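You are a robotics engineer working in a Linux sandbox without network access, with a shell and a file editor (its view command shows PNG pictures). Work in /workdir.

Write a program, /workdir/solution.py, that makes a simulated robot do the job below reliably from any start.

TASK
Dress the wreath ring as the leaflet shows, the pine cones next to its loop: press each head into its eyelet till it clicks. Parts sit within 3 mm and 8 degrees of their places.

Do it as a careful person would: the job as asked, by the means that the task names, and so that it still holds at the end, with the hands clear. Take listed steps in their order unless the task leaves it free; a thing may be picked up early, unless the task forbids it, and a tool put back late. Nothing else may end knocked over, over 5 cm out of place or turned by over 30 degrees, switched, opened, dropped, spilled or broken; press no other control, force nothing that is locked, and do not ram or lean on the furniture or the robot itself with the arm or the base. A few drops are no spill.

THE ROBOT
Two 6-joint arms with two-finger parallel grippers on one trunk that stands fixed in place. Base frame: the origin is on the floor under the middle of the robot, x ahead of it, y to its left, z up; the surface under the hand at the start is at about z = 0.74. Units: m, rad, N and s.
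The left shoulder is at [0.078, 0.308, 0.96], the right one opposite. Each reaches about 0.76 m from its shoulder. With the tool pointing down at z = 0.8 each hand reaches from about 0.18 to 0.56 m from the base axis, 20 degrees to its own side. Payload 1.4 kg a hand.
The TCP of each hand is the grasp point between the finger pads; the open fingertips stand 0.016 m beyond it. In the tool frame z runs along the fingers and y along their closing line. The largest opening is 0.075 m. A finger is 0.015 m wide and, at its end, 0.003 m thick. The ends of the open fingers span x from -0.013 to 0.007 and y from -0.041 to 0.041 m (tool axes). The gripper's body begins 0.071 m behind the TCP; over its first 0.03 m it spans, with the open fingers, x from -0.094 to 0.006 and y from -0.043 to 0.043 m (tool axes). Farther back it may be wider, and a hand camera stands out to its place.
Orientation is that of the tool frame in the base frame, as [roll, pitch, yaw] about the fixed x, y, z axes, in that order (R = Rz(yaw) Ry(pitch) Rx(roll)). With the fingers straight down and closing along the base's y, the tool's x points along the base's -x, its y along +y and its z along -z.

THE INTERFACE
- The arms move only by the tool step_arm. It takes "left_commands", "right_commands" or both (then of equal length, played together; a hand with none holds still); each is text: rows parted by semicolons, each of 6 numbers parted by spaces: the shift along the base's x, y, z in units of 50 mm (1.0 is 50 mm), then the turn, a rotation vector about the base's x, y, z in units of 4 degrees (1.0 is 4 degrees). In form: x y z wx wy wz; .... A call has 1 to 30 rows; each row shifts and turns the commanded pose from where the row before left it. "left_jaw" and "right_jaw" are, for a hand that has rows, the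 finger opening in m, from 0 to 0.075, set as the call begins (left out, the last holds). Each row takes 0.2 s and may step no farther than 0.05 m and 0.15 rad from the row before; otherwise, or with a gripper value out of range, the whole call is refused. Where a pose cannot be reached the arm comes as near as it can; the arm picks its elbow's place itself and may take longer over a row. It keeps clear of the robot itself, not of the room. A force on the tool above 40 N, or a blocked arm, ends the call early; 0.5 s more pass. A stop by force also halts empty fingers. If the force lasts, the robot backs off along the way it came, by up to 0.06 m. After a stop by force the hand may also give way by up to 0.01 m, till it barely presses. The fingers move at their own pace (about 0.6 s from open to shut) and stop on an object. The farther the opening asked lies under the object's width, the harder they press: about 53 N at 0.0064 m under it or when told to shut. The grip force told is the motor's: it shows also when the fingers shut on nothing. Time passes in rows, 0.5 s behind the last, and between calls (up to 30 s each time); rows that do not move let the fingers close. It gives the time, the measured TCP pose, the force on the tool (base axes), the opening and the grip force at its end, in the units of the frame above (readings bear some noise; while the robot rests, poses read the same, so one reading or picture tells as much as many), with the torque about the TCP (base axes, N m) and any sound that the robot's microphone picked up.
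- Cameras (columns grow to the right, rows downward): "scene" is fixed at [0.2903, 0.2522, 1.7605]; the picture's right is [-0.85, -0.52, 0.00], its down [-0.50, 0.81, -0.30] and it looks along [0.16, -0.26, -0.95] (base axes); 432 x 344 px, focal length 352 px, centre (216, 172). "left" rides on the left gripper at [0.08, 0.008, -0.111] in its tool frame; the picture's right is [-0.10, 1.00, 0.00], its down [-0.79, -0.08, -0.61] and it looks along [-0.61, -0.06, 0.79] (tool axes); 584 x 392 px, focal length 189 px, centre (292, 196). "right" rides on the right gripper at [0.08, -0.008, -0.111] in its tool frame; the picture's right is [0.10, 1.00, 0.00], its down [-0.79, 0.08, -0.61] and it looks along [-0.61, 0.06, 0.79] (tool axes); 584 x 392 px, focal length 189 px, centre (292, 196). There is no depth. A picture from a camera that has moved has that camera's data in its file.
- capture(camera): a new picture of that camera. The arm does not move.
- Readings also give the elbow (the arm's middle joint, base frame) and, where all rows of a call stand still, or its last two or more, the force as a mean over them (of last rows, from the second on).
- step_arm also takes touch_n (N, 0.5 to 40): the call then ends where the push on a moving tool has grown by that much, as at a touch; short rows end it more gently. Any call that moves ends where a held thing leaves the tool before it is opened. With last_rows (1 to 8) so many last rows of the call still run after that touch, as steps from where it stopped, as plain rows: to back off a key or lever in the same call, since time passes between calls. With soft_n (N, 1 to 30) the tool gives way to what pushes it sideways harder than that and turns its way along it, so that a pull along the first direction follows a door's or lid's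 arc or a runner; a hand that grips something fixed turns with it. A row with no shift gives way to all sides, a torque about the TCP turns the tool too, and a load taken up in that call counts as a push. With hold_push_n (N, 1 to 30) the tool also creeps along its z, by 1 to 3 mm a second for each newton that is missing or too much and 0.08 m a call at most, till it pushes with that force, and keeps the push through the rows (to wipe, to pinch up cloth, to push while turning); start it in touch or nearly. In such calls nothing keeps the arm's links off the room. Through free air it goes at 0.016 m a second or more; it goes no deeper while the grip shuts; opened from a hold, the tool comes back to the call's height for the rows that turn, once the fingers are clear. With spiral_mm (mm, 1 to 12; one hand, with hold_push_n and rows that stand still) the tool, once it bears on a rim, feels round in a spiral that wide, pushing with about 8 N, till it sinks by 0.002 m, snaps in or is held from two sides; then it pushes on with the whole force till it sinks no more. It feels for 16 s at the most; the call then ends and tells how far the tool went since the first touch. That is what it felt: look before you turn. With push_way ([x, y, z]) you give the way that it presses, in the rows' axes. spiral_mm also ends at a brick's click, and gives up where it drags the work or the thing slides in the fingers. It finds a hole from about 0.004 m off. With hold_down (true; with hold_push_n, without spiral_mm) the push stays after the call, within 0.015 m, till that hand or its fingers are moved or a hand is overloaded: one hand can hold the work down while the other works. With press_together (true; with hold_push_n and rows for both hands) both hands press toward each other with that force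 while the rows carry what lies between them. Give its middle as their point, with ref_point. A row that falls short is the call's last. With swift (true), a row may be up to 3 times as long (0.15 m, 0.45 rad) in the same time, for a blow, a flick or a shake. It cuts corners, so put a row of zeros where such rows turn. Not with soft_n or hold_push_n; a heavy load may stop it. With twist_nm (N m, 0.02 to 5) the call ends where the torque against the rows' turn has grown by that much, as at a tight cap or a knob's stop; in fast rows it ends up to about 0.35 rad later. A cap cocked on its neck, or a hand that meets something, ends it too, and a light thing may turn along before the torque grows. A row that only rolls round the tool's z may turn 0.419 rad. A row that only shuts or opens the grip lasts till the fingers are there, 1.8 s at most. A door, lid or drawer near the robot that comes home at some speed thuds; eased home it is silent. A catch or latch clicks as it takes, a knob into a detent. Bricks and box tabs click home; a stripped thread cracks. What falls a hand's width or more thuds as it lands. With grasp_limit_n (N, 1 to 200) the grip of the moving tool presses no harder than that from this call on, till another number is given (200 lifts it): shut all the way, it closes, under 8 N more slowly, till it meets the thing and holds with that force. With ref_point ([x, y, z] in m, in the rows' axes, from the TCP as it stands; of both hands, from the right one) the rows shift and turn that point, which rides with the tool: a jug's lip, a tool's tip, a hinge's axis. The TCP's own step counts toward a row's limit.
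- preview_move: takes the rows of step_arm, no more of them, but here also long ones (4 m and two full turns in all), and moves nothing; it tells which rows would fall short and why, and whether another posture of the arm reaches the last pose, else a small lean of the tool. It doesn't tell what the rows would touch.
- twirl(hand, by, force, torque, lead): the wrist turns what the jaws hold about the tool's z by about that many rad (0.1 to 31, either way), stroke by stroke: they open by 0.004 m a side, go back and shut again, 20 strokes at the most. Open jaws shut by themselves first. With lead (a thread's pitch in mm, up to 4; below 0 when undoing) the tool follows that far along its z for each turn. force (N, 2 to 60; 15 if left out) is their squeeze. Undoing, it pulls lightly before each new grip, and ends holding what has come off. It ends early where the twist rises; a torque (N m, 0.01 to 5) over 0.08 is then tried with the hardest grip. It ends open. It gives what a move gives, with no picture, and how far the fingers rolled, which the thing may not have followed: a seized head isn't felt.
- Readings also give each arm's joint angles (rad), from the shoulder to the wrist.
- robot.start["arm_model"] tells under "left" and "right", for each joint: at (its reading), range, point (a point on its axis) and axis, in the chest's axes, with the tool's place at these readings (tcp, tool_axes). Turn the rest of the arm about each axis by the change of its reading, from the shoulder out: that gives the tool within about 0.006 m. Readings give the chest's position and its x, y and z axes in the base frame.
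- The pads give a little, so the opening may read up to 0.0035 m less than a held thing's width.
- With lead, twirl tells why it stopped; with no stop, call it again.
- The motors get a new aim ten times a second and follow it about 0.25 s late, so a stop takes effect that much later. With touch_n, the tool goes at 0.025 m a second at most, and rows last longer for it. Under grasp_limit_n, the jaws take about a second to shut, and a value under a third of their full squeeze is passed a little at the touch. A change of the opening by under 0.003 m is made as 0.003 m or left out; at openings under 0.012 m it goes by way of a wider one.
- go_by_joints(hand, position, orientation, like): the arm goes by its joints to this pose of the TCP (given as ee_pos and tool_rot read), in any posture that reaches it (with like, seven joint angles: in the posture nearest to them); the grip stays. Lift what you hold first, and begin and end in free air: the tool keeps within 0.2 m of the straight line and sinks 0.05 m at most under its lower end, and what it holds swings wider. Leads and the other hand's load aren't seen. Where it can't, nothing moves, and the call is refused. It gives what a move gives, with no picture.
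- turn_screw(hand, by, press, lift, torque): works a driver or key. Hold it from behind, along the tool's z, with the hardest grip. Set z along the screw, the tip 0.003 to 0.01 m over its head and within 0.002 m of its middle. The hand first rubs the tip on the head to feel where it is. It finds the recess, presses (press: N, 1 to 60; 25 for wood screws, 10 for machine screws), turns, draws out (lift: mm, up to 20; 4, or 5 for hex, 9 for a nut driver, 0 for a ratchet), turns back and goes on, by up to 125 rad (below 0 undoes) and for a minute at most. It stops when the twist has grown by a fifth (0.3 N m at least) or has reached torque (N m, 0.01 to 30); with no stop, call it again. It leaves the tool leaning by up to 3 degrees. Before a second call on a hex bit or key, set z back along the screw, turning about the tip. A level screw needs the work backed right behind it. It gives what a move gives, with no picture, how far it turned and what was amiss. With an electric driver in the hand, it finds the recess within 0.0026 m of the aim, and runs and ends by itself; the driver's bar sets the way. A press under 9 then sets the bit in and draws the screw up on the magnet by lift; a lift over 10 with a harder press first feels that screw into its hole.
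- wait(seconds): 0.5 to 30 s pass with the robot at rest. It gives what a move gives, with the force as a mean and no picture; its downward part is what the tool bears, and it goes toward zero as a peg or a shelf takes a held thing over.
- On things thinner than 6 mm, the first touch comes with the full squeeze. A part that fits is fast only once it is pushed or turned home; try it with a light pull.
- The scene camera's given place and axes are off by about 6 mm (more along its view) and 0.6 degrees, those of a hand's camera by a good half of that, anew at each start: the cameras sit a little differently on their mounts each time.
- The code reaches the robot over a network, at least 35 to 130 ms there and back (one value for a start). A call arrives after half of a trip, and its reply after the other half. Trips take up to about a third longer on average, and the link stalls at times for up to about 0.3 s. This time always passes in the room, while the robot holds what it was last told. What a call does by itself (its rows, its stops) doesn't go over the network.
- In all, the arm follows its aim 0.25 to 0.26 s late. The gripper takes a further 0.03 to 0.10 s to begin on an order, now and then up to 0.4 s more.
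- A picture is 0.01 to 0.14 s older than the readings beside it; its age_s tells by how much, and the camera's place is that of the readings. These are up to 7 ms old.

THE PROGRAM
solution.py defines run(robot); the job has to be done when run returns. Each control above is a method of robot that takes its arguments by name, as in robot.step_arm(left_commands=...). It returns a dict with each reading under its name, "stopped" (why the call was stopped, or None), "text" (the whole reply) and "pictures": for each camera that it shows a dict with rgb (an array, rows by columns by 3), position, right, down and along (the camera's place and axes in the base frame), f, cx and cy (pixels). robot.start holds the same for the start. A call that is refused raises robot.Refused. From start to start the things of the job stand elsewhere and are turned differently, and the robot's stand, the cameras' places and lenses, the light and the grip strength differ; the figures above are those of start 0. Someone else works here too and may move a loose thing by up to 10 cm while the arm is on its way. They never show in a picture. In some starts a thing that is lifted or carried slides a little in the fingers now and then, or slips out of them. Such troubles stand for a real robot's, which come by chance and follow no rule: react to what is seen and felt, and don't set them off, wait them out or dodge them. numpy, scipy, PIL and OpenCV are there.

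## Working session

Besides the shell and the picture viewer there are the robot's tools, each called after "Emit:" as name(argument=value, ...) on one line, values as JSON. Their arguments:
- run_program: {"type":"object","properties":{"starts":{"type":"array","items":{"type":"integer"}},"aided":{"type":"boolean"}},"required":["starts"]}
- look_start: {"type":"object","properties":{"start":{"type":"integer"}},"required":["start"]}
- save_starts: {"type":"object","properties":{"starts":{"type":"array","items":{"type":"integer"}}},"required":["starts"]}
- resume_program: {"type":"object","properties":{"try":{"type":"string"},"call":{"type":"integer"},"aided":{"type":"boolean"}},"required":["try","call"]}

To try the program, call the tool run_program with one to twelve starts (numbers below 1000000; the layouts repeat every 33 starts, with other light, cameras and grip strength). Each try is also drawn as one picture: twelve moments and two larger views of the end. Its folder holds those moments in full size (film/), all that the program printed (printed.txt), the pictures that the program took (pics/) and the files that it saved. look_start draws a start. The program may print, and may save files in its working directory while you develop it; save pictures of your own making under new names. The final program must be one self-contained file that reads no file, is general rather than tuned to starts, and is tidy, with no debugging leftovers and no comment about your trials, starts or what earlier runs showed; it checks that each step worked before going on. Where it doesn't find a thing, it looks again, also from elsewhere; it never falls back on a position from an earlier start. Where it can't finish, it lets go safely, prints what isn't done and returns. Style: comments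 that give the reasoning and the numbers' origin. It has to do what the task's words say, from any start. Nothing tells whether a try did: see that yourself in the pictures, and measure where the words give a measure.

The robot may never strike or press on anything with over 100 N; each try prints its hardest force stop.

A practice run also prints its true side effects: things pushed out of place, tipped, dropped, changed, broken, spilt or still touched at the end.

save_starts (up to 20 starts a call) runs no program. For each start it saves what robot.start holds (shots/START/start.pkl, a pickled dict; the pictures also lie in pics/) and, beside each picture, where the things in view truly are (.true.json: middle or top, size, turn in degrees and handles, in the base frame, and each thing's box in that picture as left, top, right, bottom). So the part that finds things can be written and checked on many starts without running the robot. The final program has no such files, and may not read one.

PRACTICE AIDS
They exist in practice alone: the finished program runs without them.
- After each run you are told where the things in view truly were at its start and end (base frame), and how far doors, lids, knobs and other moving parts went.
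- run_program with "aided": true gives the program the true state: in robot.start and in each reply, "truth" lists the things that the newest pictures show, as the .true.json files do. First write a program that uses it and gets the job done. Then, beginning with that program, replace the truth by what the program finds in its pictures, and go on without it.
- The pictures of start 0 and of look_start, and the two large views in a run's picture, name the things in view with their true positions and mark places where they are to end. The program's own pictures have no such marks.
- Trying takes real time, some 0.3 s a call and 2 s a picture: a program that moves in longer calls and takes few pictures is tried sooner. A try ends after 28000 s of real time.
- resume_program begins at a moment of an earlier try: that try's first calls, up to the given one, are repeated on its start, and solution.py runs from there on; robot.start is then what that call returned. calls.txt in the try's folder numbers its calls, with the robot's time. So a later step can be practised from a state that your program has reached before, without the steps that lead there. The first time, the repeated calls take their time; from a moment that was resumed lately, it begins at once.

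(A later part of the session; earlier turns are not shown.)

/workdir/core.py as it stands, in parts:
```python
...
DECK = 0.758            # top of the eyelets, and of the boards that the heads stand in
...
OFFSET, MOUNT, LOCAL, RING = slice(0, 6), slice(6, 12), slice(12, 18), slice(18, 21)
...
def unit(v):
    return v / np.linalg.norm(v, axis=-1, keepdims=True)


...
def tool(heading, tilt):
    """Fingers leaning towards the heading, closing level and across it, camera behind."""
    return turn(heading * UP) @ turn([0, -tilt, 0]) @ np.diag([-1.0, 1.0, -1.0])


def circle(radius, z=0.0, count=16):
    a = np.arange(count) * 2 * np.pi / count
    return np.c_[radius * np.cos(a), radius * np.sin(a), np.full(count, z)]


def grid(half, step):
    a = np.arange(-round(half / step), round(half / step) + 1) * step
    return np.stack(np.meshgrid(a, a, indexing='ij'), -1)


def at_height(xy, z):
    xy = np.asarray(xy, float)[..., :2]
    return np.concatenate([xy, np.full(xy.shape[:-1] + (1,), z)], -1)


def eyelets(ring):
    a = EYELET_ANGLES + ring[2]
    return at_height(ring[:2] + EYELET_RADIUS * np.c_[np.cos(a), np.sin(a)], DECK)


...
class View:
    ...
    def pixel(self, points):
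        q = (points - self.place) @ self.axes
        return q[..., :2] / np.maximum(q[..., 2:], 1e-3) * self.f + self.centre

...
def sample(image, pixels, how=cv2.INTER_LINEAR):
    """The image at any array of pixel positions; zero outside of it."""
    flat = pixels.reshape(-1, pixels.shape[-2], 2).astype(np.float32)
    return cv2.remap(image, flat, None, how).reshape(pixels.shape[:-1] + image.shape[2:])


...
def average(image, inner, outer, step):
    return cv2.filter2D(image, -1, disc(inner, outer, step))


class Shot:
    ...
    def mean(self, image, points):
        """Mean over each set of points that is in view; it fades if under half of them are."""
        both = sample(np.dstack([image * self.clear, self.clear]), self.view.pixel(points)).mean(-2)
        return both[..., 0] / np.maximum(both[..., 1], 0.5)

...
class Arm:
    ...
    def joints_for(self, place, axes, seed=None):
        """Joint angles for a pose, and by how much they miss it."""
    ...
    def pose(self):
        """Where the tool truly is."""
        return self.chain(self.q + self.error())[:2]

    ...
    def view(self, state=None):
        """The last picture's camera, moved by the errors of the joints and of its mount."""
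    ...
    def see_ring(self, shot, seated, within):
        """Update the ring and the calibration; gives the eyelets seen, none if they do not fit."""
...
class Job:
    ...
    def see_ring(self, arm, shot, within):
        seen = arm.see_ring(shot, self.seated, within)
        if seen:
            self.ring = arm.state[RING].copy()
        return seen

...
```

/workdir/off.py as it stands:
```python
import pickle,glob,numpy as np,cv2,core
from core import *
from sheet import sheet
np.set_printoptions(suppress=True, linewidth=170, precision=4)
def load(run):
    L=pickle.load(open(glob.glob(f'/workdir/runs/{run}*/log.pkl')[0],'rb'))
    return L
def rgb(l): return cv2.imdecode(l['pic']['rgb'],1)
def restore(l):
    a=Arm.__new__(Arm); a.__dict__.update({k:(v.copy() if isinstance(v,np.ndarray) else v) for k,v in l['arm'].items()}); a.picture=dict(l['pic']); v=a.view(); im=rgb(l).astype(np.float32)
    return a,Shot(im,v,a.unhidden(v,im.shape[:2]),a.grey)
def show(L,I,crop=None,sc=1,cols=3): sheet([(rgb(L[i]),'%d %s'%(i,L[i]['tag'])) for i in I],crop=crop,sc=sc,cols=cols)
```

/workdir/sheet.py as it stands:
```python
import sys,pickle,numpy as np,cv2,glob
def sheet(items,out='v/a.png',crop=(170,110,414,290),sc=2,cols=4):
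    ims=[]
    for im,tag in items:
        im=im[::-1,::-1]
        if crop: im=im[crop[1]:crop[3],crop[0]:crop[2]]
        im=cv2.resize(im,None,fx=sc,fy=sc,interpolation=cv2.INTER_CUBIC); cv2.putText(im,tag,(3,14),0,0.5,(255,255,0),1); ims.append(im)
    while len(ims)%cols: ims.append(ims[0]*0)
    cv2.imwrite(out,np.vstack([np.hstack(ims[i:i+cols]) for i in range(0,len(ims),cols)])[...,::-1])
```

Emit:
run_program(starts=[0,1,5,6,7,8,9,13], aided=true)

```text
start 0: the program ran to its end; ended at 409 s after 357 calls; force stops 0; side effects: none; picture: runs/020_start0/film.png
truly, at the start (base frame, m): wreath ring middle [0.534, -0.035, 0.753], turned -90.0 degrees; cream rose middle [0.489, 0.241, 0.766], turned 37.0 degrees; teal succulent middle [0.393, 0.292, 0.765], turned -74.0 degrees; red berry cluster middle [0.459, -0.308, 0.766], turned 153.0 degrees; cream rose middle [0.48, -0.235, 0.766], turned 116.0 degrees; teal succulent middle [0.534, -0.329, 0.765], turned -133.0 degrees; pine cone middle [0.414, 0.219, 0.77], turned -37.0 degrees; pine cone middle [0.63, -0.277, 0.77], turned -96.0 degrees; teal succulent middle [0.564, 0.262, 0.765], turned 111.0 degrees; cream rose middle [0.555, -0.256, 0.766], turned -170.0 degrees; red berry cluster middle [0.543, 0.335, 0.766], turned 74.0 degrees; teal succulent middle [0.468, 0.314, 0.765], turned 0.0 degrees; drilled board middle [0.545, -0.292, 0.749], turned -106.0 degrees; small leaf ring middle [0.488, 0.487, 0.751], turned -44.0 degrees; square post middle [0.514, -0.482, 0.751], turned -90.0 degrees; drilled board middle [0.478, 0.277, 0.749], turned -74.0 degrees
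truly, at the end (base frame, m): wreath ring middle [0.496, -0.013, 0.753], turned -94.0 degrees; cream rose middle [0.503, 0.088, 0.767], turned 20.0 degrees; teal succulent middle [0.554, 0.06, 0.765], turned -100.0 degrees; red berry cluster middle [0.432, -0.101, 0.766], turned 144.0 degrees; cream rose middle [0.379, -0.003, 0.767], turned 175.0 degrees; teal succulent middle [0.542, -0.093, 0.765], turned -106.0 degrees; pine cone middle [0.581, 0.01, 0.77], turned -61.0 degrees; pine cone middle [0.576, -0.048, 0.77], turned -74.0 degrees; teal succulent middle [0.391, -0.06, 0.765], turned 67.0 degrees; cream rose middle [0.488, -0.113, 0.767], turned -151.0 degrees; red berry cluster middle [0.446, 0.084, 0.766], turned 73.0 degrees; teal succulent middle [0.4, 0.05, 0.765], turned -40.0 degrees; drilled board middle [0.478, 0.277, 0.749], turned -74.0 degrees; drilled board middle [0.544, -0.292, 0.749], turned -106.0 degrees; small leaf ring middle [0.488, 0.487, 0.751], turned -44.0 degrees; square post middle [0.514, -0.482, 0.751], turned -90.0 degrees
All eleven heads have snapped in.

start 1: the program ran to its end; ended at 424 s after 374 calls; force stops 0; side effects: none; picture: runs/020_start1/film.png
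truly, at the start (base frame, m): wreath ring middle [0.537, -0.007, 0.753], turned -92.0 degrees; cream rose middle [0.545, 0.262, 0.766], turned 21.0 degrees; teal succulent middle [0.467, 0.337, 0.765], turned -90.0 degrees; red berry cluster middle [0.38, -0.281, 0.766], turned 147.0 degrees; cream rose middle [0.409, -0.211, 0.766], turned 110.0 degrees; teal succulent middle [0.453, -0.311, 0.765], turned -139.0 degrees; pine cone middle [0.467, 0.261, 0.77], turned -53.0 degrees; pine cone middle [0.554, -0.27, 0.77], turned -102.0 degrees; teal succulent middle [0.623, 0.262, 0.765], turned 95.0 degrees; cream rose middle [0.481, -0.241, 0.766], turned -176.0 degrees; red berry cluster middle [0.623, 0.338, 0.766], turned 58.0 degrees; teal succulent middle [0.545, 0.338, 0.765], turned -16.0 degrees; drilled board middle [0.467, -0.276, 0.749], turned -112.0 degrees; small leaf ring middle [0.488, 0.487, 0.751], turned -44.0 degrees; medium petal ring middle [0.49, 0.624, 0.754], turned 25.0 degrees; square post middle [0.514, -0.482, 0.751], turned -90.0 degrees
truly, at the end (base frame, m): wreath ring middle [0.513, 0.0, 0.753], turned -93.0 degrees; cream rose middle [0.518, 0.102, 0.767], turned 1.0 degrees; teal succulent middle [0.569, 0.075, 0.765], turned -121.0 degrees; red berry cluster middle [0.45, -0.088, 0.766], turned 132.0 degrees; cream rose middle [0.396, 0.008, 0.767], turned 167.0 degrees; teal succulent middle [0.56, -0.079, 0.765], turned -112.0 degrees; pine cone middle [0.597, 0.025, 0.77], turned -86.0 degrees; pine cone middle [0.594, -0.032, 0.77], turned -78.0 degrees; teal succulent middle [0.409, -0.048, 0.765], turned 53.0 degrees; cream rose middle [0.507, -0.1, 0.767], turned -160.0 degrees; red berry cluster middle [0.461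, 0.097, 0.766], turned 57.0 degrees; teal succulent middle [0.415, 0.062, 0.765], turned -53.0 degrees; drilled board middle [0.467, -0.275, 0.749], turned -113.0 degrees; drilled board middle [0.544, 0.3, 0.749], turned -90.0 degrees; small leaf ring middle [0.488, 0.487, 0.751], turned -44.0 degrees; square post middle [0.514, -0.482, 0.751], turned -90.0 degrees
All eleven heads have snapped in.

start 5: the program ran to its end; ended at 647 s after 702 calls; force stops 0; side effects: none; picture: runs/020_start5/film.png
truly, at the start (base frame, m): wreath ring middle [0.546, -0.037, 0.753], turned -87.0 degrees; cream rose middle [0.488, 0.262, 0.766], turned 45.0 degrees; teal succulent middle [0.386, 0.3, 0.765], turned -66.0 degrees; red berry cluster middle [0.433, -0.322, 0.766], turned 171.0 degrees; cream rose middle [0.43, -0.247, 0.766], turned 134.0 degrees; teal succulent middle [0.511, -0.319, 0.765], turned -115.0 degrees; pine cone middle [0.416, 0.23, 0.77], turned -29.0 degrees; pine cone middle [0.586, -0.24, 0.77], turned -78.0 degrees; teal succulent middle [0.559, 0.293, 0.765], turned 119.0 degrees; cream rose middle [0.508, -0.243, 0.766], turned -152.0 degrees; red berry cluster middle [0.529, 0.362, 0.766], turned 82.0 degrees; teal succulent middle [0.457, 0.331, 0.765], turned 8.0 degrees; drilled board middle [0.51, -0.281, 0.749], turned -88.0 degrees; drilled board middle [0.473, 0.296, 0.749], turned -66.0 degrees; square post middle [0.514, -0.482, 0.751], turned -90.0 degrees; square post middle [0.514, -0.54, 0.751], turned -90.0 degrees
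truly, at the end (base frame, m): wreath ring middle [0.509, -0.024, 0.753], turned -88.0 degrees; cream rose middle [0.505, 0.078, 0.767], turned 21.0 degrees; teal succulent middle [0.558, 0.056, 0.765], turned -96.0 degrees; red berry cluster middle [0.455, -0.117, 0.766], turned 165.0 degrees; cream rose middle [0.392, -0.027, 0.767], turned -159.0 degrees; teal succulent middle [0.563, -0.098, 0.765], turned -89.0 degrees; pine cone middle [0.591, 0.009, 0.77], turned -50.0 degrees; pine cone middle [0.593, -0.049, 0.77], turned -59.0 degrees; teal succulent middle [0.41, -0.081, 0.765], turned 70.0 degrees; cream rose middle [0.512, -0.124, 0.766], turned -142.0 degrees; red berry cluster middle [0.449, 0.068, 0.766], turned 82.0 degrees; teal succulent middle [0.407, 0.029, 0.765], turned -33.0 degrees; drilled board middle [0.472, 0.295, 0.749], turned -67.0 degrees; drilled board middle [0.509, -0.28, 0.749], turned -88.0 degrees; square post middle [0.514, -0.482, 0.751], turned -90.0 degrees; small leaf ring middle [0.488, 0.487, 0.751], turned -44.0 degrees
All eleven heads have snapped in.

start 6: the program ran to its end; ended at 50 s after 38 calls; force stops 0; side effects: none; picture: runs/020_start6/film.png
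truly, at the start (base frame, m): wreath ring middle [0.575, 0.027, 0.753], turned -90.0 degrees; cream rose middle [0.473, 0.244, 0.766], turned 31.0 degrees; teal succulent middle [0.382, 0.305, 0.765], turned -80.0 degrees; red berry cluster middle [0.443, -0.316, 0.766], turned -179.0 degrees; cream rose middle [0.426, -0.242, 0.766], turned 144.0 degrees; teal succulent middle [0.519, -0.299, 0.765], turned -105.0 degrees; pine cone middle [0.396, 0.23, 0.77], turned -43.0 degrees; pine cone middle [0.579, -0.208, 0.77], turned -68.0 degrees; teal succulent middle [0.549, 0.259, 0.765], turned 105.0 degrees; cream rose middle [0.503, -0.225, 0.766], turned -142.0 degrees; red berry cluster middle [0.536, 0.333, 0.766], turned 68.0 degrees; teal succulent middle [0.459, 0.319, 0.765], turned -6.0 degrees; drilled board middle [0.466, 0.282, 0.749], turned -80.0 degrees; drilled board middle [0.511, -0.262, 0.749], turned -78.0 degrees
truly, at the end (base frame, m): wreath ring middle [0.575, 0.027, 0.753], turned -90.0 degrees; cream rose middle [0.473, 0.244, 0.766], turned 31.0 degrees; teal succulent middle [0.382, 0.305, 0.765], turned -80.0 degrees; red berry cluster middle [0.443, -0.316, 0.766], turned -179.0 degrees; cream rose middle [0.426, -0.242, 0.766], turned 144.0 degrees; teal succulent middle [0.519, -0.299, 0.765], turned -105.0 degrees; pine cone middle [0.396, 0.23, 0.77], turned -43.0 degrees; pine cone middle [0.579, -0.208, 0.77], turned -68.0 degrees; teal succulent middle [0.549, 0.259, 0.765], turned 105.0 degrees; cream rose middle [0.503, -0.225, 0.766], turned -142.0 degrees; red berry cluster middle [0.536, 0.333, 0.766], turned 68.0 degrees; teal succulent middle [0.459, 0.319, 0.765], turned -6.0 degrees; drilled board middle [0.466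, 0.282, 0.749], turned -80.0 degrees; drilled board middle [0.511, -0.262, 0.749], turned -78.0 degrees; square post middle [0.514, -0.482, 0.751], turned -90.0 degrees; small leaf ring middle [0.488, 0.487, 0.751], turned -44.0 degrees
Stopped: out of reach
Not pressed in: cone, succulent, rose, berries, succulent, rose, succulent, berries, rose, succulent, cone

start 7: the program ran to its end; ended at 44 s after 37 calls; force stops 0; side effects: none; picture: runs/020_start7/film.png
truly, at the start (base frame, m): wreath ring middle [0.548, 0.021, 0.753], turned -90.0 degrees; cream rose middle [0.553, 0.256, 0.766], turned -5.0 degrees; teal succulent middle [0.517, 0.359, 0.765], turned -116.0 degrees; red berry cluster middle [0.485, -0.336, 0.766], turned -163.0 degrees; cream rose middle [0.449, -0.269, 0.766], turned 160.0 degrees; teal succulent middle [0.554, -0.3, 0.765], turned -89.0 degrees; pine cone middle [0.483, 0.291, 0.77], turned -79.0 degrees; pine cone middle [0.588, -0.197, 0.77], turned -52.0 degrees; teal succulent middle [0.623, 0.222, 0.765], turned 69.0 degrees; cream rose middle [0.518, -0.233, 0.766], turned -126.0 degrees; red berry cluster middle [0.657, 0.29, 0.766], turned 32.0 degrees; teal succulent middle [0.587, 0.325, 0.765], turned -42.0 degrees; small leaf ring middle [0.488, 0.487, 0.751], turned -44.0 degrees; square post middle [0.514, -0.482, 0.751], turned -90.0 degrees; square post middle [0.514, -0.54, 0.751], turned -90.0 degrees; medium petal ring middle [0.49, 0.624, 0.754], turned 25.0 degrees
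truly, at the end (base frame, m): wreath ring middle [0.548, 0.021, 0.753], turned -90.0 degrees; cream rose middle [0.553, 0.256, 0.766], turned -5.0 degrees; teal succulent middle [0.517, 0.359, 0.765], turned -116.0 degrees; red berry cluster middle [0.485, -0.336, 0.766], turned -163.0 degrees; cream rose middle [0.449, -0.269, 0.766], turned 160.0 degrees; teal succulent middle [0.554, -0.3, 0.765], turned -89.0 degrees; pine cone middle [0.483, 0.291, 0.77], turned -79.0 degrees; pine cone middle [0.588, -0.197, 0.77], turned -52.0 degrees; teal succulent middle [0.623, 0.222, 0.765], turned 69.0 degrees; cream rose middle [0.518, -0.233, 0.766], turned -126.0 degrees; red berry cluster middle [0.657, 0.29, 0.766], turned 32.0 degrees; teal succulent middle [0.587, 0.325, 0.765], turned -42.0 degrees; drilled board middle [0.536, -0.266, 0.749], turned -62.0 degrees; small leaf ring middle [0.488, 0.487, 0.751], turned -44.0 degrees; square post middle [0.514, -0.482, 0.751], turned -90.0 degrees; drilled board middle [0.57, 0.29, 0.749], turned -116.0 degrees
Stopped: out of reach
Not pressed in: cone, succulent, rose, berries, succulent, rose, succulent, berries, rose, succulent, cone

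start 8: the program ran to its end; ended at 429 s after 371 calls; force stops 0; side effects: none; picture: runs/020_start8/film.png
truly, at the start (base frame, m): wreath ring middle [0.525, 0.029, 0.753], turned -89.0 degrees; cream rose middle [0.486, 0.247, 0.766], turned 8.0 degrees; teal succulent middle [0.428, 0.339, 0.765], turned -103.0 degrees; red berry cluster middle [0.488, -0.283, 0.766], turned 149.0 degrees; cream rose middle [0.514, -0.211, 0.766], turned 112.0 degrees; teal succulent middle [0.561, -0.31, 0.765], turned -137.0 degrees; pine cone middle [0.41, 0.265, 0.77], turned -66.0 degrees; pine cone middle [0.66, -0.266, 0.77], turned -100.0 degrees; teal succulent middle [0.562, 0.229, 0.765], turned 82.0 degrees; cream rose middle [0.587, -0.239, 0.766], turned -174.0 degrees; red berry cluster middle [0.58, 0.303, 0.766], turned 45.0 degrees; teal succulent middle [0.504, 0.321, 0.765], turned -29.0 degrees; small leaf ring middle [0.488, 0.487, 0.751], turned -44.0 degrees; square post middle [0.514, -0.482, 0.751], turned -90.0 degrees; square post middle [0.514, -0.54, 0.751], turned -90.0 degrees; drilled board middle [0.495, 0.284, 0.749], turned -103.0 degrees
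truly, at the end (base frame, m): wreath ring middle [0.491, 0.022, 0.753], turned -85.0 degrees; cream rose middle [0.482, 0.123, 0.767], turned -8.0 degrees; teal succulent middle [0.536, 0.104, 0.765], turned -129.0 degrees; red berry cluster middle [0.443, -0.075, 0.766], turned 143.0 degrees; cream rose middle [0.375, 0.012, 0.767], turned 177.0 degrees; teal succulent middle [0.55, -0.049, 0.765], turned -108.0 degrees; pine cone middle [0.571, 0.059, 0.77], turned -85.0 degrees; pine cone middle [0.577, 0.002, 0.77], turned -65.0 degrees; teal succulent middle [0.396, -0.041, 0.765], turned 45.0 degrees; cream rose middle [0.5, -0.078, 0.767], turned -154.0 degrees; red berry cluster middle [0.426, 0.11, 0.766], turned 57.0 degrees; teal succulent middle [0.386, 0.069, 0.765], turned -67.0 degrees; drilled board middle [0.494, 0.283, 0.749], turned -103.0 degrees; square post middle [0.514, -0.482, 0.751], turned -90.0 degrees; small leaf ring middle [0.488, 0.487, 0.751], turned -44.0 degrees; drilled board middle [0.573, -0.274, 0.749], turned -110.0 degrees
All eleven heads have snapped in.

start 9: the program ran to its end; ended at 462 s after 382 calls; force stops 0; side effects: none; picture: runs/020_start9/film.png
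truly, at the start (base frame, m): wreath ring middle [0.537, -0.001, 0.753], turned -98.0 degrees; cream rose middle [0.46, 0.255, 0.766], turned 3.0 degrees; teal succulent middle [0.409, 0.351, 0.765], turned -108.0 degrees; red berry cluster middle [0.509, -0.307, 0.766], turned 153.0 degrees; cream rose middle [0.53, -0.234, 0.766], turned 116.0 degrees; teal succulent middle [0.584, -0.328, 0.765], turned -133.0 degrees; pine cone middle [0.386, 0.279, 0.77], turned -71.0 degrees; pine cone middle [0.68, -0.276, 0.77], turned -96.0 degrees; teal succulent middle [0.534, 0.231, 0.765], turned 77.0 degrees; cream rose middle [0.605, -0.255, 0.766], turned -170.0 degrees; red berry cluster middle [0.558, 0.303, 0.766], turned 40.0 degrees; teal succulent middle [0.483, 0.327, 0.765], turned -34.0 degrees; drilled board middle [0.472, 0.291, 0.749], turned -108.0 degrees; square post middle [0.514, -0.482, 0.751], turned -90.0 degrees; square post middle [0.514, -0.54, 0.751], turned -90.0 degrees; peg rail middle [0.358, -0.75, 0.751], turned -90.0 degrees
truly, at the end (base frame, m): wreath ring middle [0.5, 0.01, 0.753], turned -100.0 degrees; cream rose middle [0.518, 0.111, 0.767], turned -12.0 degrees; teal succulent middle [0.411, 0.083, 0.765], turned -148.0 degrees; red berry cluster middle [0.428, -0.07, 0.766], turned 137.0 degrees; cream rose middle [0.385, 0.032, 0.767], turned 173.0 degrees; teal succulent middle [0.538, -0.074, 0.765], turned -104.0 degrees; pine cone middle [0.587, 0.025, 0.77], turned -112.0 degrees; pine cone middle [0.577, -0.032, 0.77], turned -71.0 degrees; teal succulent middle [0.392, -0.025, 0.765], turned 41.0 degrees; cream rose middle [0.482, -0.088, 0.767], turned -146.0 degrees; red berry cluster middle [0.46, 0.113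, 0.766], turned 38.0 degrees; teal succulent middle [0.565, 0.078, 0.765], turned -62.0 degrees; drilled board middle [0.472, 0.291, 0.749], turned -108.0 degrees; small leaf ring middle [0.488, 0.487, 0.751], turned -44.0 degrees; square post middle [0.514, -0.482, 0.751], turned -90.0 degrees; drilled board middle [0.594, -0.292, 0.749], turned -106.0 degrees
All eleven heads have snapped in.

start 13: the program ran to its end; ended at 486 s after 493 calls; force stops 0; side effects: none; picture: runs/020_start13/film.png
truly, at the start (base frame, m): wreath ring middle [0.545, 0.031, 0.753], turned -86.0 degrees; cream rose middle [0.588, 0.246, 0.766], turned 30.0 degrees; teal succulent middle [0.499, 0.309, 0.765], turned -81.0 degrees; red berry cluster middle [0.415, -0.275, 0.766], turned 137.0 degrees; cream rose middle [0.456, -0.211, 0.766], turned 100.0 degrees; teal succulent middle [0.481, -0.317, 0.765], turned -149.0 degrees; pine cone middle [0.511, 0.234, 0.77], turned -44.0 degrees; pine cone middle [0.587, -0.294, 0.77], turned -112.0 degrees; teal succulent middle [0.665, 0.258, 0.765], turned 104.0 degrees; cream rose middle [0.522, -0.252, 0.766], turned 174.0 degrees; red berry cluster middle [0.654, 0.333, 0.766], turned 67.0 degrees; teal succulent middle [0.576, 0.321, 0.765], turned -7.0 degrees; square post middle [0.514, -0.482, 0.751], turned -90.0 degrees; square post middle [0.514, -0.54, 0.751], turned -90.0 degrees; small leaf ring middle [0.488, 0.487, 0.751], turned -44.0 degrees; peg rail middle [0.358, -0.75, 0.751], turned -90.0 degrees
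truly, at the end (base frame, m): wreath ring middle [0.501, 0.009, 0.753], turned -85.0 degrees; cream rose middle [0.492, 0.11, 0.767], turned 12.0 degrees; teal succulent middle [0.546, 0.091, 0.765], turned -104.0 degrees; red berry cluster middle [0.415, -0.275, 0.766], turned 137.0 degrees; cream rose middle [0.455, -0.21, 0.766], turned 100.0 degrees; teal succulent middle [0.559, -0.063, 0.765], turned -119.0 degrees; pine cone middle [0.581, 0.045, 0.77], turned -63.0 degrees; pine cone middle [0.586, -0.012, 0.77], turned -73.0 degrees; teal succulent middle [0.405, -0.054, 0.765], turned 63.0 degrees; cream rose middle [0.521, -0.252, 0.766], turned 174.0 degrees; red berry cluster middle [0.652, 0.332, 0.766], turned 67.0 degrees; teal succulent middle [0.396, 0.056, 0.765], turned -45.0 degrees; drilled board middle [0.501, -0.284, 0.749], turned -122.0 degrees; small leaf ring middle [0.488, 0.487, 0.751], turned -44.0 degrees; square post middle [0.514, -0.482, 0.751], turned -90.0 degrees; drilled board middle [0.581, 0.283, 0.749], turned -81.0 degrees
Stopped: no rose could be picked
Not pressed in: berries, rose, berries, rose
```

```bash
cd /workdir; python3 sum.py 020
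```

```text
== 020_start0 402.3 lands 12 All eleven heads have snapped in.
    l0#26 ring: too few [0, 1] [0, 1, 8, 9] | l0#26 hover: not seen | l4#35 stem succulent [288.4 154.1] 0.86 [ 5.4 -1.5 0. ] 0.0478 | l6#44 ring: too few [] [5, 6] | l6#44 hover: not seen | l6#48 ring: too few [6] [5, 6] | l6#48 hover: not seen | l6#48 retry
== 020_start1 417.6 lands 12 All eleven heads have snapped in.
    r9#50 ring: too few [8] [3, 8] | r9#50 hover: not seen | r5#55 ring: too few [] [2, 3, 5, 8] | r5#56 find_ring | r5#59 find_ring | l2#78 retry
== 020_start5 640.9 lands 13 All eleven heads have snapped in.
    l0#23 stem cone [291.3 152.4] 0.88 [-5.2 -0.2 0. ] 0.0399 | l1#29 stem succulent [292.2 157. ] 0.83 [ 4.7 -1.5 0. ] 0.0471 | l6#41 stem succulent [292.4 155.7] 0.87 [-3.8 -3.2 0. ] 0.0477 | l6#46 stem succulent [292.3 154.9] 0.68 [ 4.9 -0.9 -0. ] 0.0477 | l6#48 retry | r8#63 stem rose [290.2 150.8] 0.89 [ 6.3 -0.5 -0. ] 0.0459 | r8#70 retry | r8#70 REGRIP | r8#71 REGRIP
== 020_start6  47.9 lands 0 cone, succulent, rose, berries, succulent, rose, succulent, berries, rose, succulent, cone
    #13 unreachable [0.5532 0.031 0.865 ] 0.1463
== 020_start7  40.4 lands 0 cone, succulent, rose, berries, succulent, rose, succulent, berries, rose, succulent, cone
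    #13 unreachable [0.5154 0.0236 0.865 ] 0.0579
== 020_start8 422.2 lands 12 All eleven heads have snapped in.
    l3#84 retry
== 020_start9 455.2 lands 12 All eleven heads have snapped in.
    l0#23 stem cone [291. 147.3] 0.86 [ 4.5 -0.4 0. ] 0.0402 | r9#47 stem succulent [291.7 155.1] 0.71 [ 5.8 0.2 -0. ] 0.0467 | r9#50 ring: no match | r9#50 hover: not seen | r5#55 ring: too few [2, 3] [2, 3, 5, 8] | r5#56 find_ring | r8#69 retry
== 020_start13 482.4 lands 8 Stopped: no rose could be picked / Not pressed in: berries, rose, berries, rose
    l0#21 stem cone [293.5 152. ] 0.9 [ 5.8 -1.2 0. ] 0.0404 | r9#33 stem succulent [289.9 152.8] 0.8 [6.9 0.8 0. ] 0.0472 | r9#34 stem succulent [290.1 150. ] 0.83 [-4.8 1. -0. ] 0.0472 | l1#41 ring: too few [1, 2] [1, 2, 7, 8] | l1#42 find_ring | l4#50 ring: too few [2, 3, 4] [2, 3, 4, 5, 6, 7] | l4#51 find_ring | l4#54 ring: too few [2, 3] [2, 3, 4, 5, 6] | l4#54 hover: not seen | l6#60 ring: too few [5] [5, 6] | l6#60 hover: not seen | l2#70 retry | r5#72 resurvey
```

```bash
cd /workdir; tail -4 runs/020_start6/notes.txt | cut -c1-150; tail -3 runs/020_start7/notes.txt | cut -c1-150; echo; grep -A45 "TASK right 5" runs/020_start13/notes.txt | cut -c1-130 | grep -v "no head" | head -40; echo; awk '{print $4}' runs/020_start5/calls.txt | sort | uniq -c; grep -c moving runs/020_start5/notes.txt runs/020_start13/notes.txt runs/020_start0/notes.txt; grep moving runs/020_start5/notes.txt | head -5
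```

```text
 45.0 #13 head rose [ 0.436 -0.244] 0.54 0.7
 45.0 #13 head rose [ 0.512 -0.224] 0.47 0.66
 47.9 #13 tow [ 0.5723  0.0332 -0.0004] [0.4823 0.0032]
 47.9 #13 unreachable [0.5532 0.031  0.865 ] 0.1463
 40.4 #13 head rose [ 0.524 -0.228] 0.51 0.6
 40.4 #13 tow [0.535  0.0267 0.0078] [0.465  0.0267]
 40.4 #13 unreachable [0.5154 0.0236 0.865 ] 0.0579

408.1 #70 TASK right 5 rose
410.9 #70 moving [ 0.0814 -0.0077 -0.1103]
412.1 #70 moving [ 0.0814 -0.0078 -0.1103]
413.3 #70 moving [ 0.0814 -0.0078 -0.1103]
414.4 #70 moving [ 0.0814 -0.008  -0.1103]
415.6 #71 high [ 0.394 -0.472] 0.2179
417.5 #71 moving [ 0.0816 -0.0077 -0.1101]
418.7 #71 moving [ 0.0816 -0.0078 -0.11  ]
419.9 #71 moving [ 0.0816 -0.0078 -0.11  ]
421.1 #71 moving [ 0.0817 -0.0079 -0.1101]
422.2 #72 head berries [ 0.4136 -0.2728] 0.77 0.65
422.2 #72 head rose [ 0.5216 -0.2488] 0.5 0.55
422.2 #72 head rose [ 0.4576 -0.2048] 0.45 0.49
422.2 #72 head rose [ 0.3976 -0.4728] 0.37 0.87
422.2 #72 head cone [ 0.5336 -0.5008] 0.28 0.55
422.2 #72 head cone [ 0.4296 -0.5568] 0.26 0.43
422.2 #72 head rose [ 0.4576 -0.5248] 0.25 0.45
426.6 #72 moving [ 0.0812 -0.0082 -0.1103]
427.8 #72 moving [ 0.0811 -0.0083 -0.1103]
429.0 #72 moving [ 0.0813 -0.0083 -0.1103]
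430.1 #72 moving [ 0.0812 -0.0083 -0.1103]
431.3 #73 high [ 0.3936 -0.4718] 0.2061
433.1 #74 head berries [ 0.4147 -0.2734] 0.78 0.71
433.1 #74 head rose [ 0.4547 -0.2094] 0.5 0.55
433.1 #74 head rose [ 0.5227 -0.2494] 0.44 0.63
433.1 #74 head rose [ 0.5627 -0.4734] 0.34 0.57
433.1 #74 head rose [ 0.3987 -0.4734] 0.33 0.84
433.1 #74 head rose [ 0.3987 -0.5254] 0.31 0.62
433.1 #74 head cone [ 0.4627 -0.5014] 0.3 0.41
433.1 #74 head cone [ 0.4507 -0.5574] 0.3 0.43
437.4 #74 moving [ 0.0815 -0.0079 -0.1102]
438.6 #74 moving [ 0.0815 -0.0079 -0.1102]
439.7 #74 moving [ 0.0815 -0.0079 -0.1102]
440.9 #74 moving [ 0.0815 -0.0079 -0.1102]
442.1 #75 high [ 0.3927 -0.4724] 0.2251
444.0 #75 moving [ 0.0815 -0.0079 -0.1102]
445.2 #75 moving [ 0.0815 -0.008  -0.1103]
446.4 #75 moving [ 0.0815 -0.008  -0.1103]
447.5 #75 moving [ 0.0814 -0.0079 -0.1103]
448.8 #76 head berries [ 0.4142 -0.2719] 0.77 0.57

    224 capture
     26 go_by_joints
    275 step_arm
    177 wait
runs/020_start5/notes.txt:177
runs/020_start13/notes.txt:106
runs/020_start0/notes.txt:1
 27.5 #6 moving [ 0.0817 -0.0079 -0.1097]
 28.6 #6 moving [ 0.0817 -0.0079 -0.1099]
 29.7 #6 moving [ 0.0817 -0.0079 -0.1099]
 30.9 #6 moving [ 0.0817 -0.0081 -0.1099]
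 33.8 #7 moving [ 0.0814 -0.0082 -0.1104]
```

```bash
cd /workdir; cat > ev.py <<'E'
from off import *
import sys
for d in sorted(glob.glob(f'runs/{sys.argv[1]}*'),key=lambda s:(s[:8],int(s.split('start')[1]))):
    L=pickle.load(open(d+'/log.pkl','rb')); last={}; out=[]; prev=None
    for i,l in enumerate(L):
        if not l['truth']: continue
        for t in l['truth']:
            if t['name'] in('wreath ring','drilled board'):
                key=t['name'][0]+(str(int(np.sign(t['centre'][1]))) if t['name'][0]=='d' else '')
                v=np.r_[t['centre'][:2],t['yaw']]
                if key in last and (np.linalg.norm((v-last[key])[:2])>0.008 or abs(v[2]-last[key][2])>4): out.append(f"#{i}{l['tag'][:4]} {key} {np.round((v-last[key])*[1e3,1e3,1])}")
                last[key]=v
        a=l['arm']
        if a['held']:
            arm,shot=restore(l); p,r=arm.pose()
            t=min([t for t in l['truth'] if 'ring' not in t['name'] and 'board' not in t['name']],key=lambda t:np.linalg.norm(np.array(t['centre'])-p))
            rel=r.T@(np.array(t['centre'])-p-[0.01,0.003,0])
            if prev is not None and (np.linalg.norm(rel-prev[0])>0.0055 or abs(t['tilt']-prev[1])>4): out.append(f"#{i} SLIDE {np.round((rel-prev[0])*1e3)} tilt {prev[1]}->{t['tilt']}")
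            elif prev is None and t['tilt']>4: out.append(f"#{i} tilt{t['tilt']}")
            prev=rel,t['tilt']
        else: prev=None
    print(d[5:],' | '.join(out))
E
python3 ev.py 019; python3 ev.py 020
cat > t.py <<'E'
from off import *
L=load('020_start6'); a,_=restore(L[-1])
for z in (0.765,0.78,0.81,0.83,0.865,0.94,1.02):
    row=[]
    for tilt in (0,0.2,0.35,0.45,0.61,0.81,1.0):
        q=a.q; best=None
        for r in np.arange(0.3,0.8,0.005):
            q2,m=a.joints_for(at_height(a.base+[r,0],z),tool(0,tilt),q)
            if m<1e-3:
                q=q2
                if q[2]>0.75: soft=r
                best=r
        row.append('%.3f/%.3f'%(soft,best))
    print(z,row)
print(a.limits, a.base)
L=load('020_start13'); show(L,[71,72],cols=2,sc=1.2)
E
python3 t.py
```

```text
019_start2 #14surv w [-70. -14.   1.]
019_start3 #14surv w [-31. -16.   0.] | #24 SLIDE [-2.  3.  1.] tilt 2->14 | #25 SLIDE [-0. -4. -2.] tilt 14->2 | #70 SLIDE [-5.  6.  2.] tilt 1->1
019_start4 #14surv w [-69.  -4.  -2.] | #57 SLIDE [-2. -4.  3.] tilt 0->0
020_start0 #14surv w [-36.  22.  -3.] | #18 SLIDE [-2.  9. -0.] tilt 1->2 | #52 SLIDE [-0.  7.  0.] tilt 0->1 | #58 SLIDE [-5. 13.  4.] tilt 0->0 | #64 SLIDE [-2.  6.  1.] tilt 0->1
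020_start1 #14surv w [-22.   7.  -1.] | #36 SLIDE [-2.  5.  3.] tilt 1->1 | #42 SLIDE [-3.  7.  4.] tilt 1->0 | #54 SLIDE [ 5.  2. -5.] tilt 1->0 | #56 SLIDE [-2.  2.  0.] tilt 1->12 | #57 SLIDE [ 1. -1. -1.] tilt 12->0 | #59 SLIDE [-1.  1.  2.] tilt 1->13 | #60 SLIDE [ 0. -1. -3.] tilt 13->0 | #82 SLIDE [ 5.  3. -2.] tilt 1->1
020_start5 #14surv w [-33.  11.  -1.] | #63 tilt9
020_start6 
020_start7 
020_start8 #14surv w [-30.  -9.   3.] | #60 SLIDE [ 1.  6. -2.] tilt 1->1
020_start9 #14surv w [-31.   8.  -2.] | #54 SLIDE [ 1.  6. -1.] tilt 0->0 | #56 SLIDE [-1.  0.  0.] tilt 0->12 | #57 SLIDE [-1. -1. -1.] tilt 12->0
020_start13 #15surv w [-42. -22.   1.] | #28 SLIDE [-0.  9. -1.] tilt 1->1 | #42 SLIDE [-3. -5.  3.] tilt 2->13 | #43 SLIDE [ 4.  4. -2.] tilt 13->2 | #49 SLIDE [-4. -6.  3.] tilt 0->1 | #51 SLIDE [-2. -3.  2.] tilt 1->13 | #52 SLIDE [ 2.  3. -2.] tilt 13->2 | #58 SLIDE [-6. -5.  3.] tilt 1->1
0.765 ['0.470/0.485', '0.520/0.535', '0.555/0.570', '0.580/0.595', '0.620/0.635', '0.660/0.675', '0.695/0.710']
0.78 ['0.470/0.485', '0.520/0.535', '0.555/0.570', '0.580/0.595', '0.615/0.635', '0.660/0.675', '0.695/0.710']
0.81 ['0.465/0.480', '0.515/0.530', '0.550/0.565', '0.575/0.590', '0.615/0.630', '0.660/0.675', '0.695/0.710']
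0.83 ['0.460/0.475', '0.510/0.525', '0.545/0.560', '0.570/0.585', '0.610/0.625', '0.655/0.670', '0.695/0.710']
0.865 ['0.450/0.465', '0.500/0.515', '0.535/0.555', '0.560/0.580', '0.600/0.620', '0.650/0.665', '0.690/0.705']
0.94 ['0.420/0.425', '0.470/0.485', '0.505/0.525', '0.535/0.550', '0.575/0.595', '0.630/0.645', '0.675/0.690']
1.02 ['0.310/0.310', '0.420/0.420', '0.455/0.475', '0.485/0.505', '0.530/0.550', '0.590/0.610', '0.640/0.660']
[[-2.5831  3.0194]
 [-1.5359  2.0595]
 [ 0.0349  3.0543]
 [-1.5359  1.5359]
 [ 0.0349  3.1067]
 [-2.0595  2.0595]] [ 0.0599 -0.3001]
```

View /workdir/v/a.png

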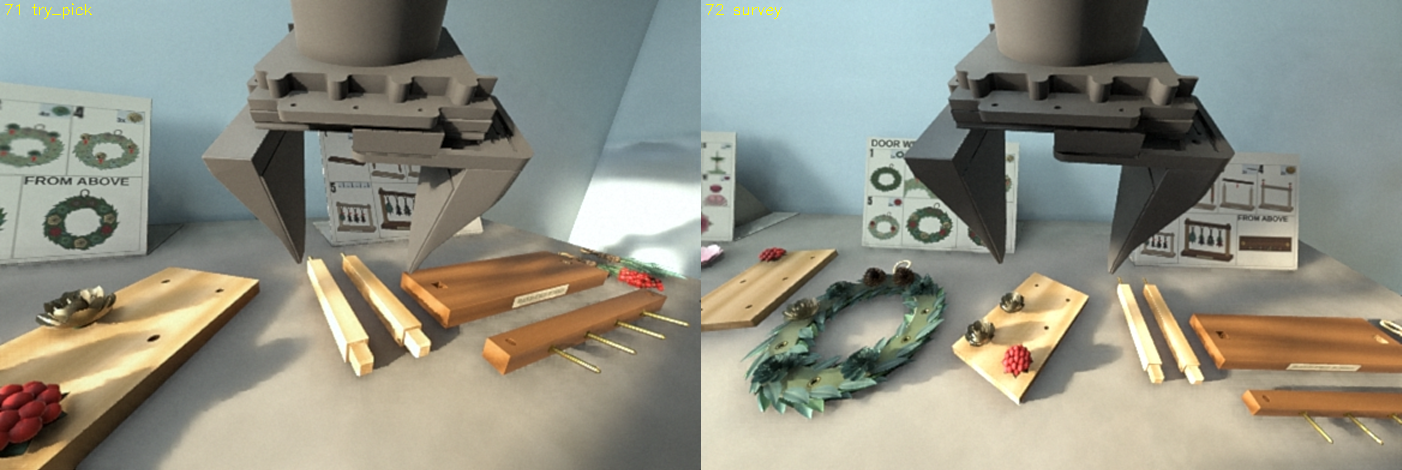

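```bash
cd /workdir; cat > sl.py <<'E'
import sys,glob,re,numpy as np
for d in sorted(glob.glob(f'runs/{sys.argv[1]}*'),key=lambda s:(s[:8],int(s.split('start')[1]))):
    prev=None;out=[];J=[]
    for l in open(d+'/notes.txt'):
        if 'TASK' in l or 'REGRIP' in l: prev=None
        m=re.search(r'(#\d+) stem \w+ \[\s*([\d.]+)\s+([\d.]+)\s*\]',l)
        if m:
            p=np.array([float(m[2]),float(m[3])])
            if prev is not None:
                J.append(np.linalg.norm(p-prev))
                if J[-1]>1.8: out.append(f'{m[1]} {np.round(p-prev,1)}')
            prev=p
    print(d[5:],np.round(np.median(J),1) if J else '',' | '.join(out))
E
python3 sl.py 019; python3 sl.py 020
cat > t.py <<'E'
from off import *
items=[]
for run,i in (('020_start0',26),('020_start0',44),('020_start1',55),('020_start9',50),('020_start9',55),('020_start13',41),('020_start13',50),('020_start13',54),('019_start3',23)):
    L=load(run); l=L[i]; a,shot=restore(l); im=rgb(l).copy()
    for k,p in enumerate(shot.view.pixel(eyelets(a.state[RING]))):
        if k not in l['seated']: cv2.circle(im,tuple(int(v) for v in p.round()),11,(255,0,255),1)
    items.append((im,f'{run} {i}'))
sheet(items,crop=(92,10,492,240),sc=1.2,cols=3)
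E
cat sheet.py; python3 t.py
```

```text
019_start2 0.5 #67 [ 0.2 -1.9]
019_start3 0.5 
019_start4 0.5 #97 [-0.7 -2.9]
020_start0 0.7 
020_start1 0.5 
020_start5 0.6 
020_start6  
020_start7  
020_start8 0.7 
020_start9 0.4 
020_start13 0.6 #34 [ 0.2 -2.8]
import sys,pickle,numpy as np,cv2,glob
def sheet(items,out='v/a.png',crop=(170,110,414,290),sc=2,cols=4):
    ims=[]
    for im,tag in items:
        im=im[::-1,::-1]
        if crop: im=im[crop[1]:crop[3],crop[0]:crop[2]]
        im=cv2.resize(im,None,fx=sc,fy=sc,interpolation=cv2.INTER_CUBIC); cv2.putText(im,tag,(3,14),0,0.5,(255,255,0),1); ims.append(im)
    while len(ims)%cols: ims.append(ims[0]*0)
    cv2.imwrite(out,np.vstack([np.hstack(ims[i:i+cols]) for i in range(0,len(ims),cols)])[...,::-1])
```

View /workdir/v/a.png

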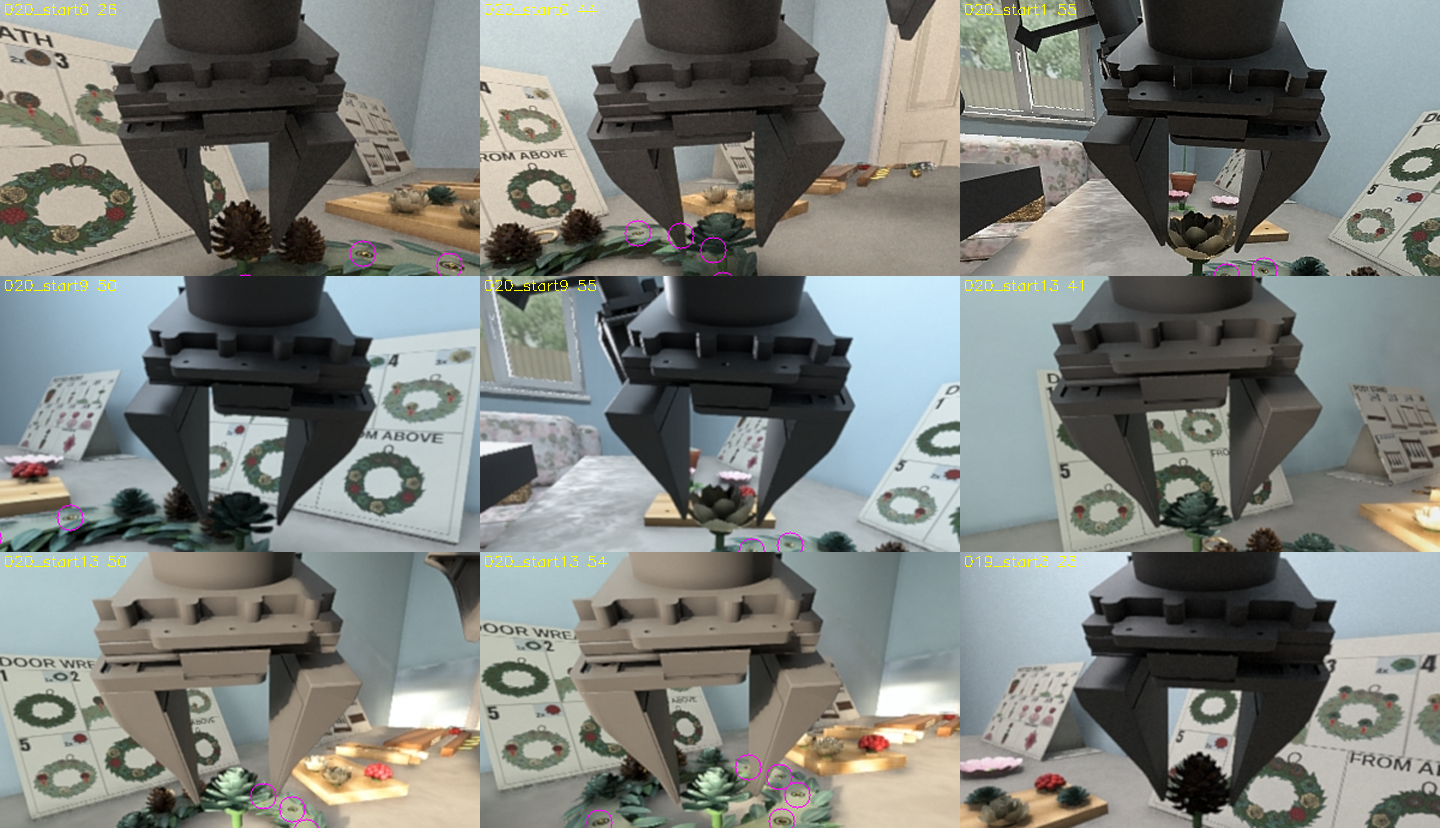

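```bash
cd /workdir; sed -i 's/crop=(92,10,492,240)/crop=(92,190,492,392)/' t.py; python3 t.py
```

```text
(no output)
```

View /workdir/v/a.png

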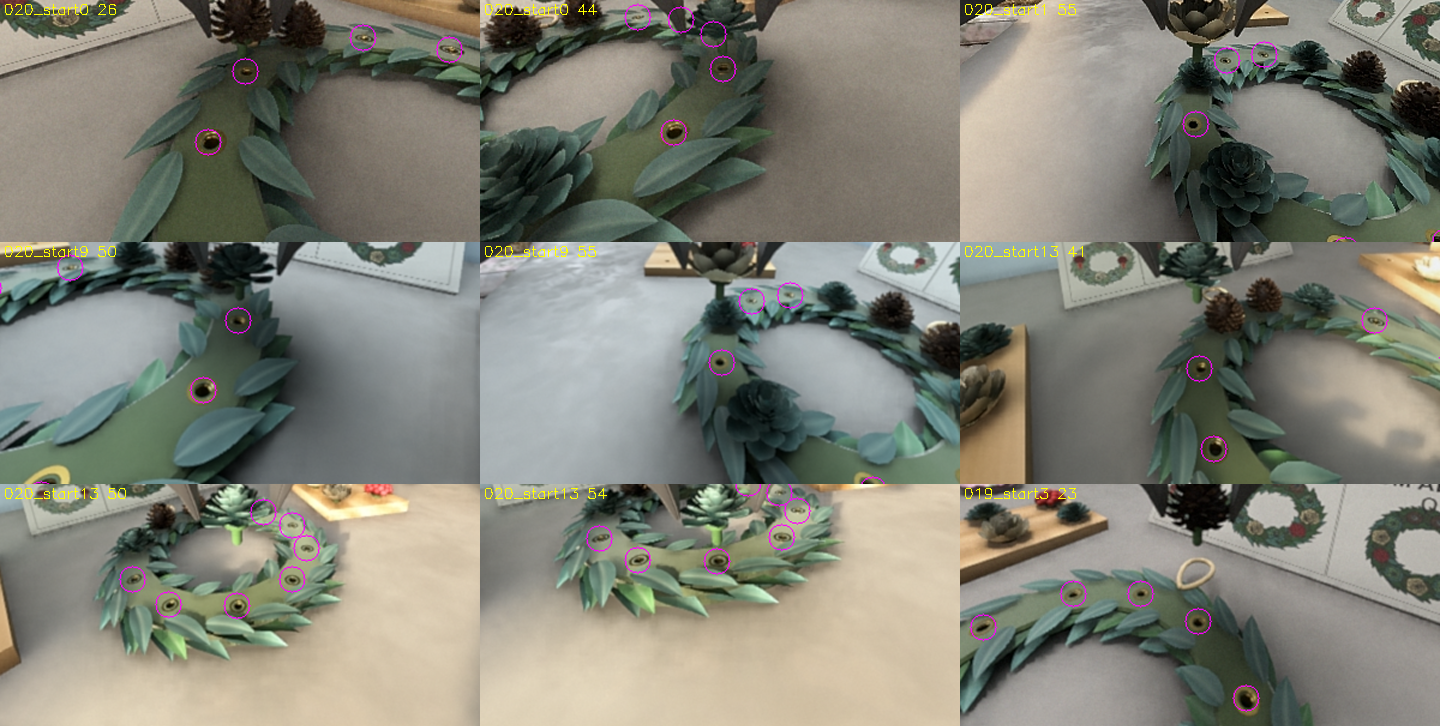

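```bash
cd /workdir; cat > ey.py <<'E'
from off import *
def feats(shot,centre):
    step=0.001
    points=at_height(centre[:2]+grid(0.16,step),DECK); pixels=shot.view.pixel(points)
    top=sample(shot.rgb,pixels)
    log=np.log(cv2.GaussianBlur(top,(0,0),0.7)+6)-shot.grey
    ch=np.dstack([log[...,0]-log[...,1],log[...,1],log[...,1]-log[...,2]])
    core=average(ch,0,0.003,step); rim=average(ch,0.004,0.007,step); out=average(ch,0.008,0.0115,step)
    sp=np.sqrt(np.maximum(average(ch**2,0.008,0.0115,step)-out**2,0))
    m=average(ch,0,0.007,step); si=np.sqrt(np.maximum(average(ch**2,0,0.007,step)-m**2,0))
    F=np.dstack([core-out,rim-out,out,sp,si])
    ok=average(sample(shot.clear,pixels),0,0.007,step)>0.95
    return points,F,ok
if __name__=='__main__':
  D=[]
  for d in sorted(glob.glob('runs/019*')+glob.glob('runs/020*')):
    L=pickle.load(open(d+'/log.pkl','rb'))
    for i,l in enumerate(L[:-1]):
        if l['tag'] not in('place','calibrate'): continue
        n=L[i+1]['arm']
        if n['hand']!=l['arm']['hand']: continue
        a,shot=restore(l)
        # state after this look's fit
        st=a.state.copy(); seen=a.see_ring(shot,l['seated'],0.04)
        if not seen and l['tag']=='calibrate': continue
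        shot.view=a.view()
        holes=eyelets(a.state[RING])
        points,F,ok=feats(shot,a.state[RING])
        free=[k for k in range(11) if k not in l['seated']]
        near=np.linalg.norm(points[...,None,:]-holes[free],axis=-1).min(-1)
        pos=[]
        for k in free:
            ij=tuple(((holes[k,:2]-a.state[RING][:2])/0.001+160).round().astype(int))
            s=unit(shot.view.place-holes[k])[2]
            if ok[ij] and s>0.34: pos.append((F[ij],s,k in seen))
        far=ok&(near>0.009)&(unit(shot.view.place-points)[...,2]>0.25)
        D.append((d,i,pos,F[::2,::2][far[::2,::2]].astype(np.float16)))
  pickle.dump(D,open('/tmp/ey.pkl','wb')); print(len(D),sum(len(x[2]) for x in D),np.mean([p[2] for x in D for p in x[2]]))
E
time python3 ey.py
```

```text
314 1811 0.9409166206515737
real	1m41.935s
user	1m38.470s
sys	0m4.736s
```

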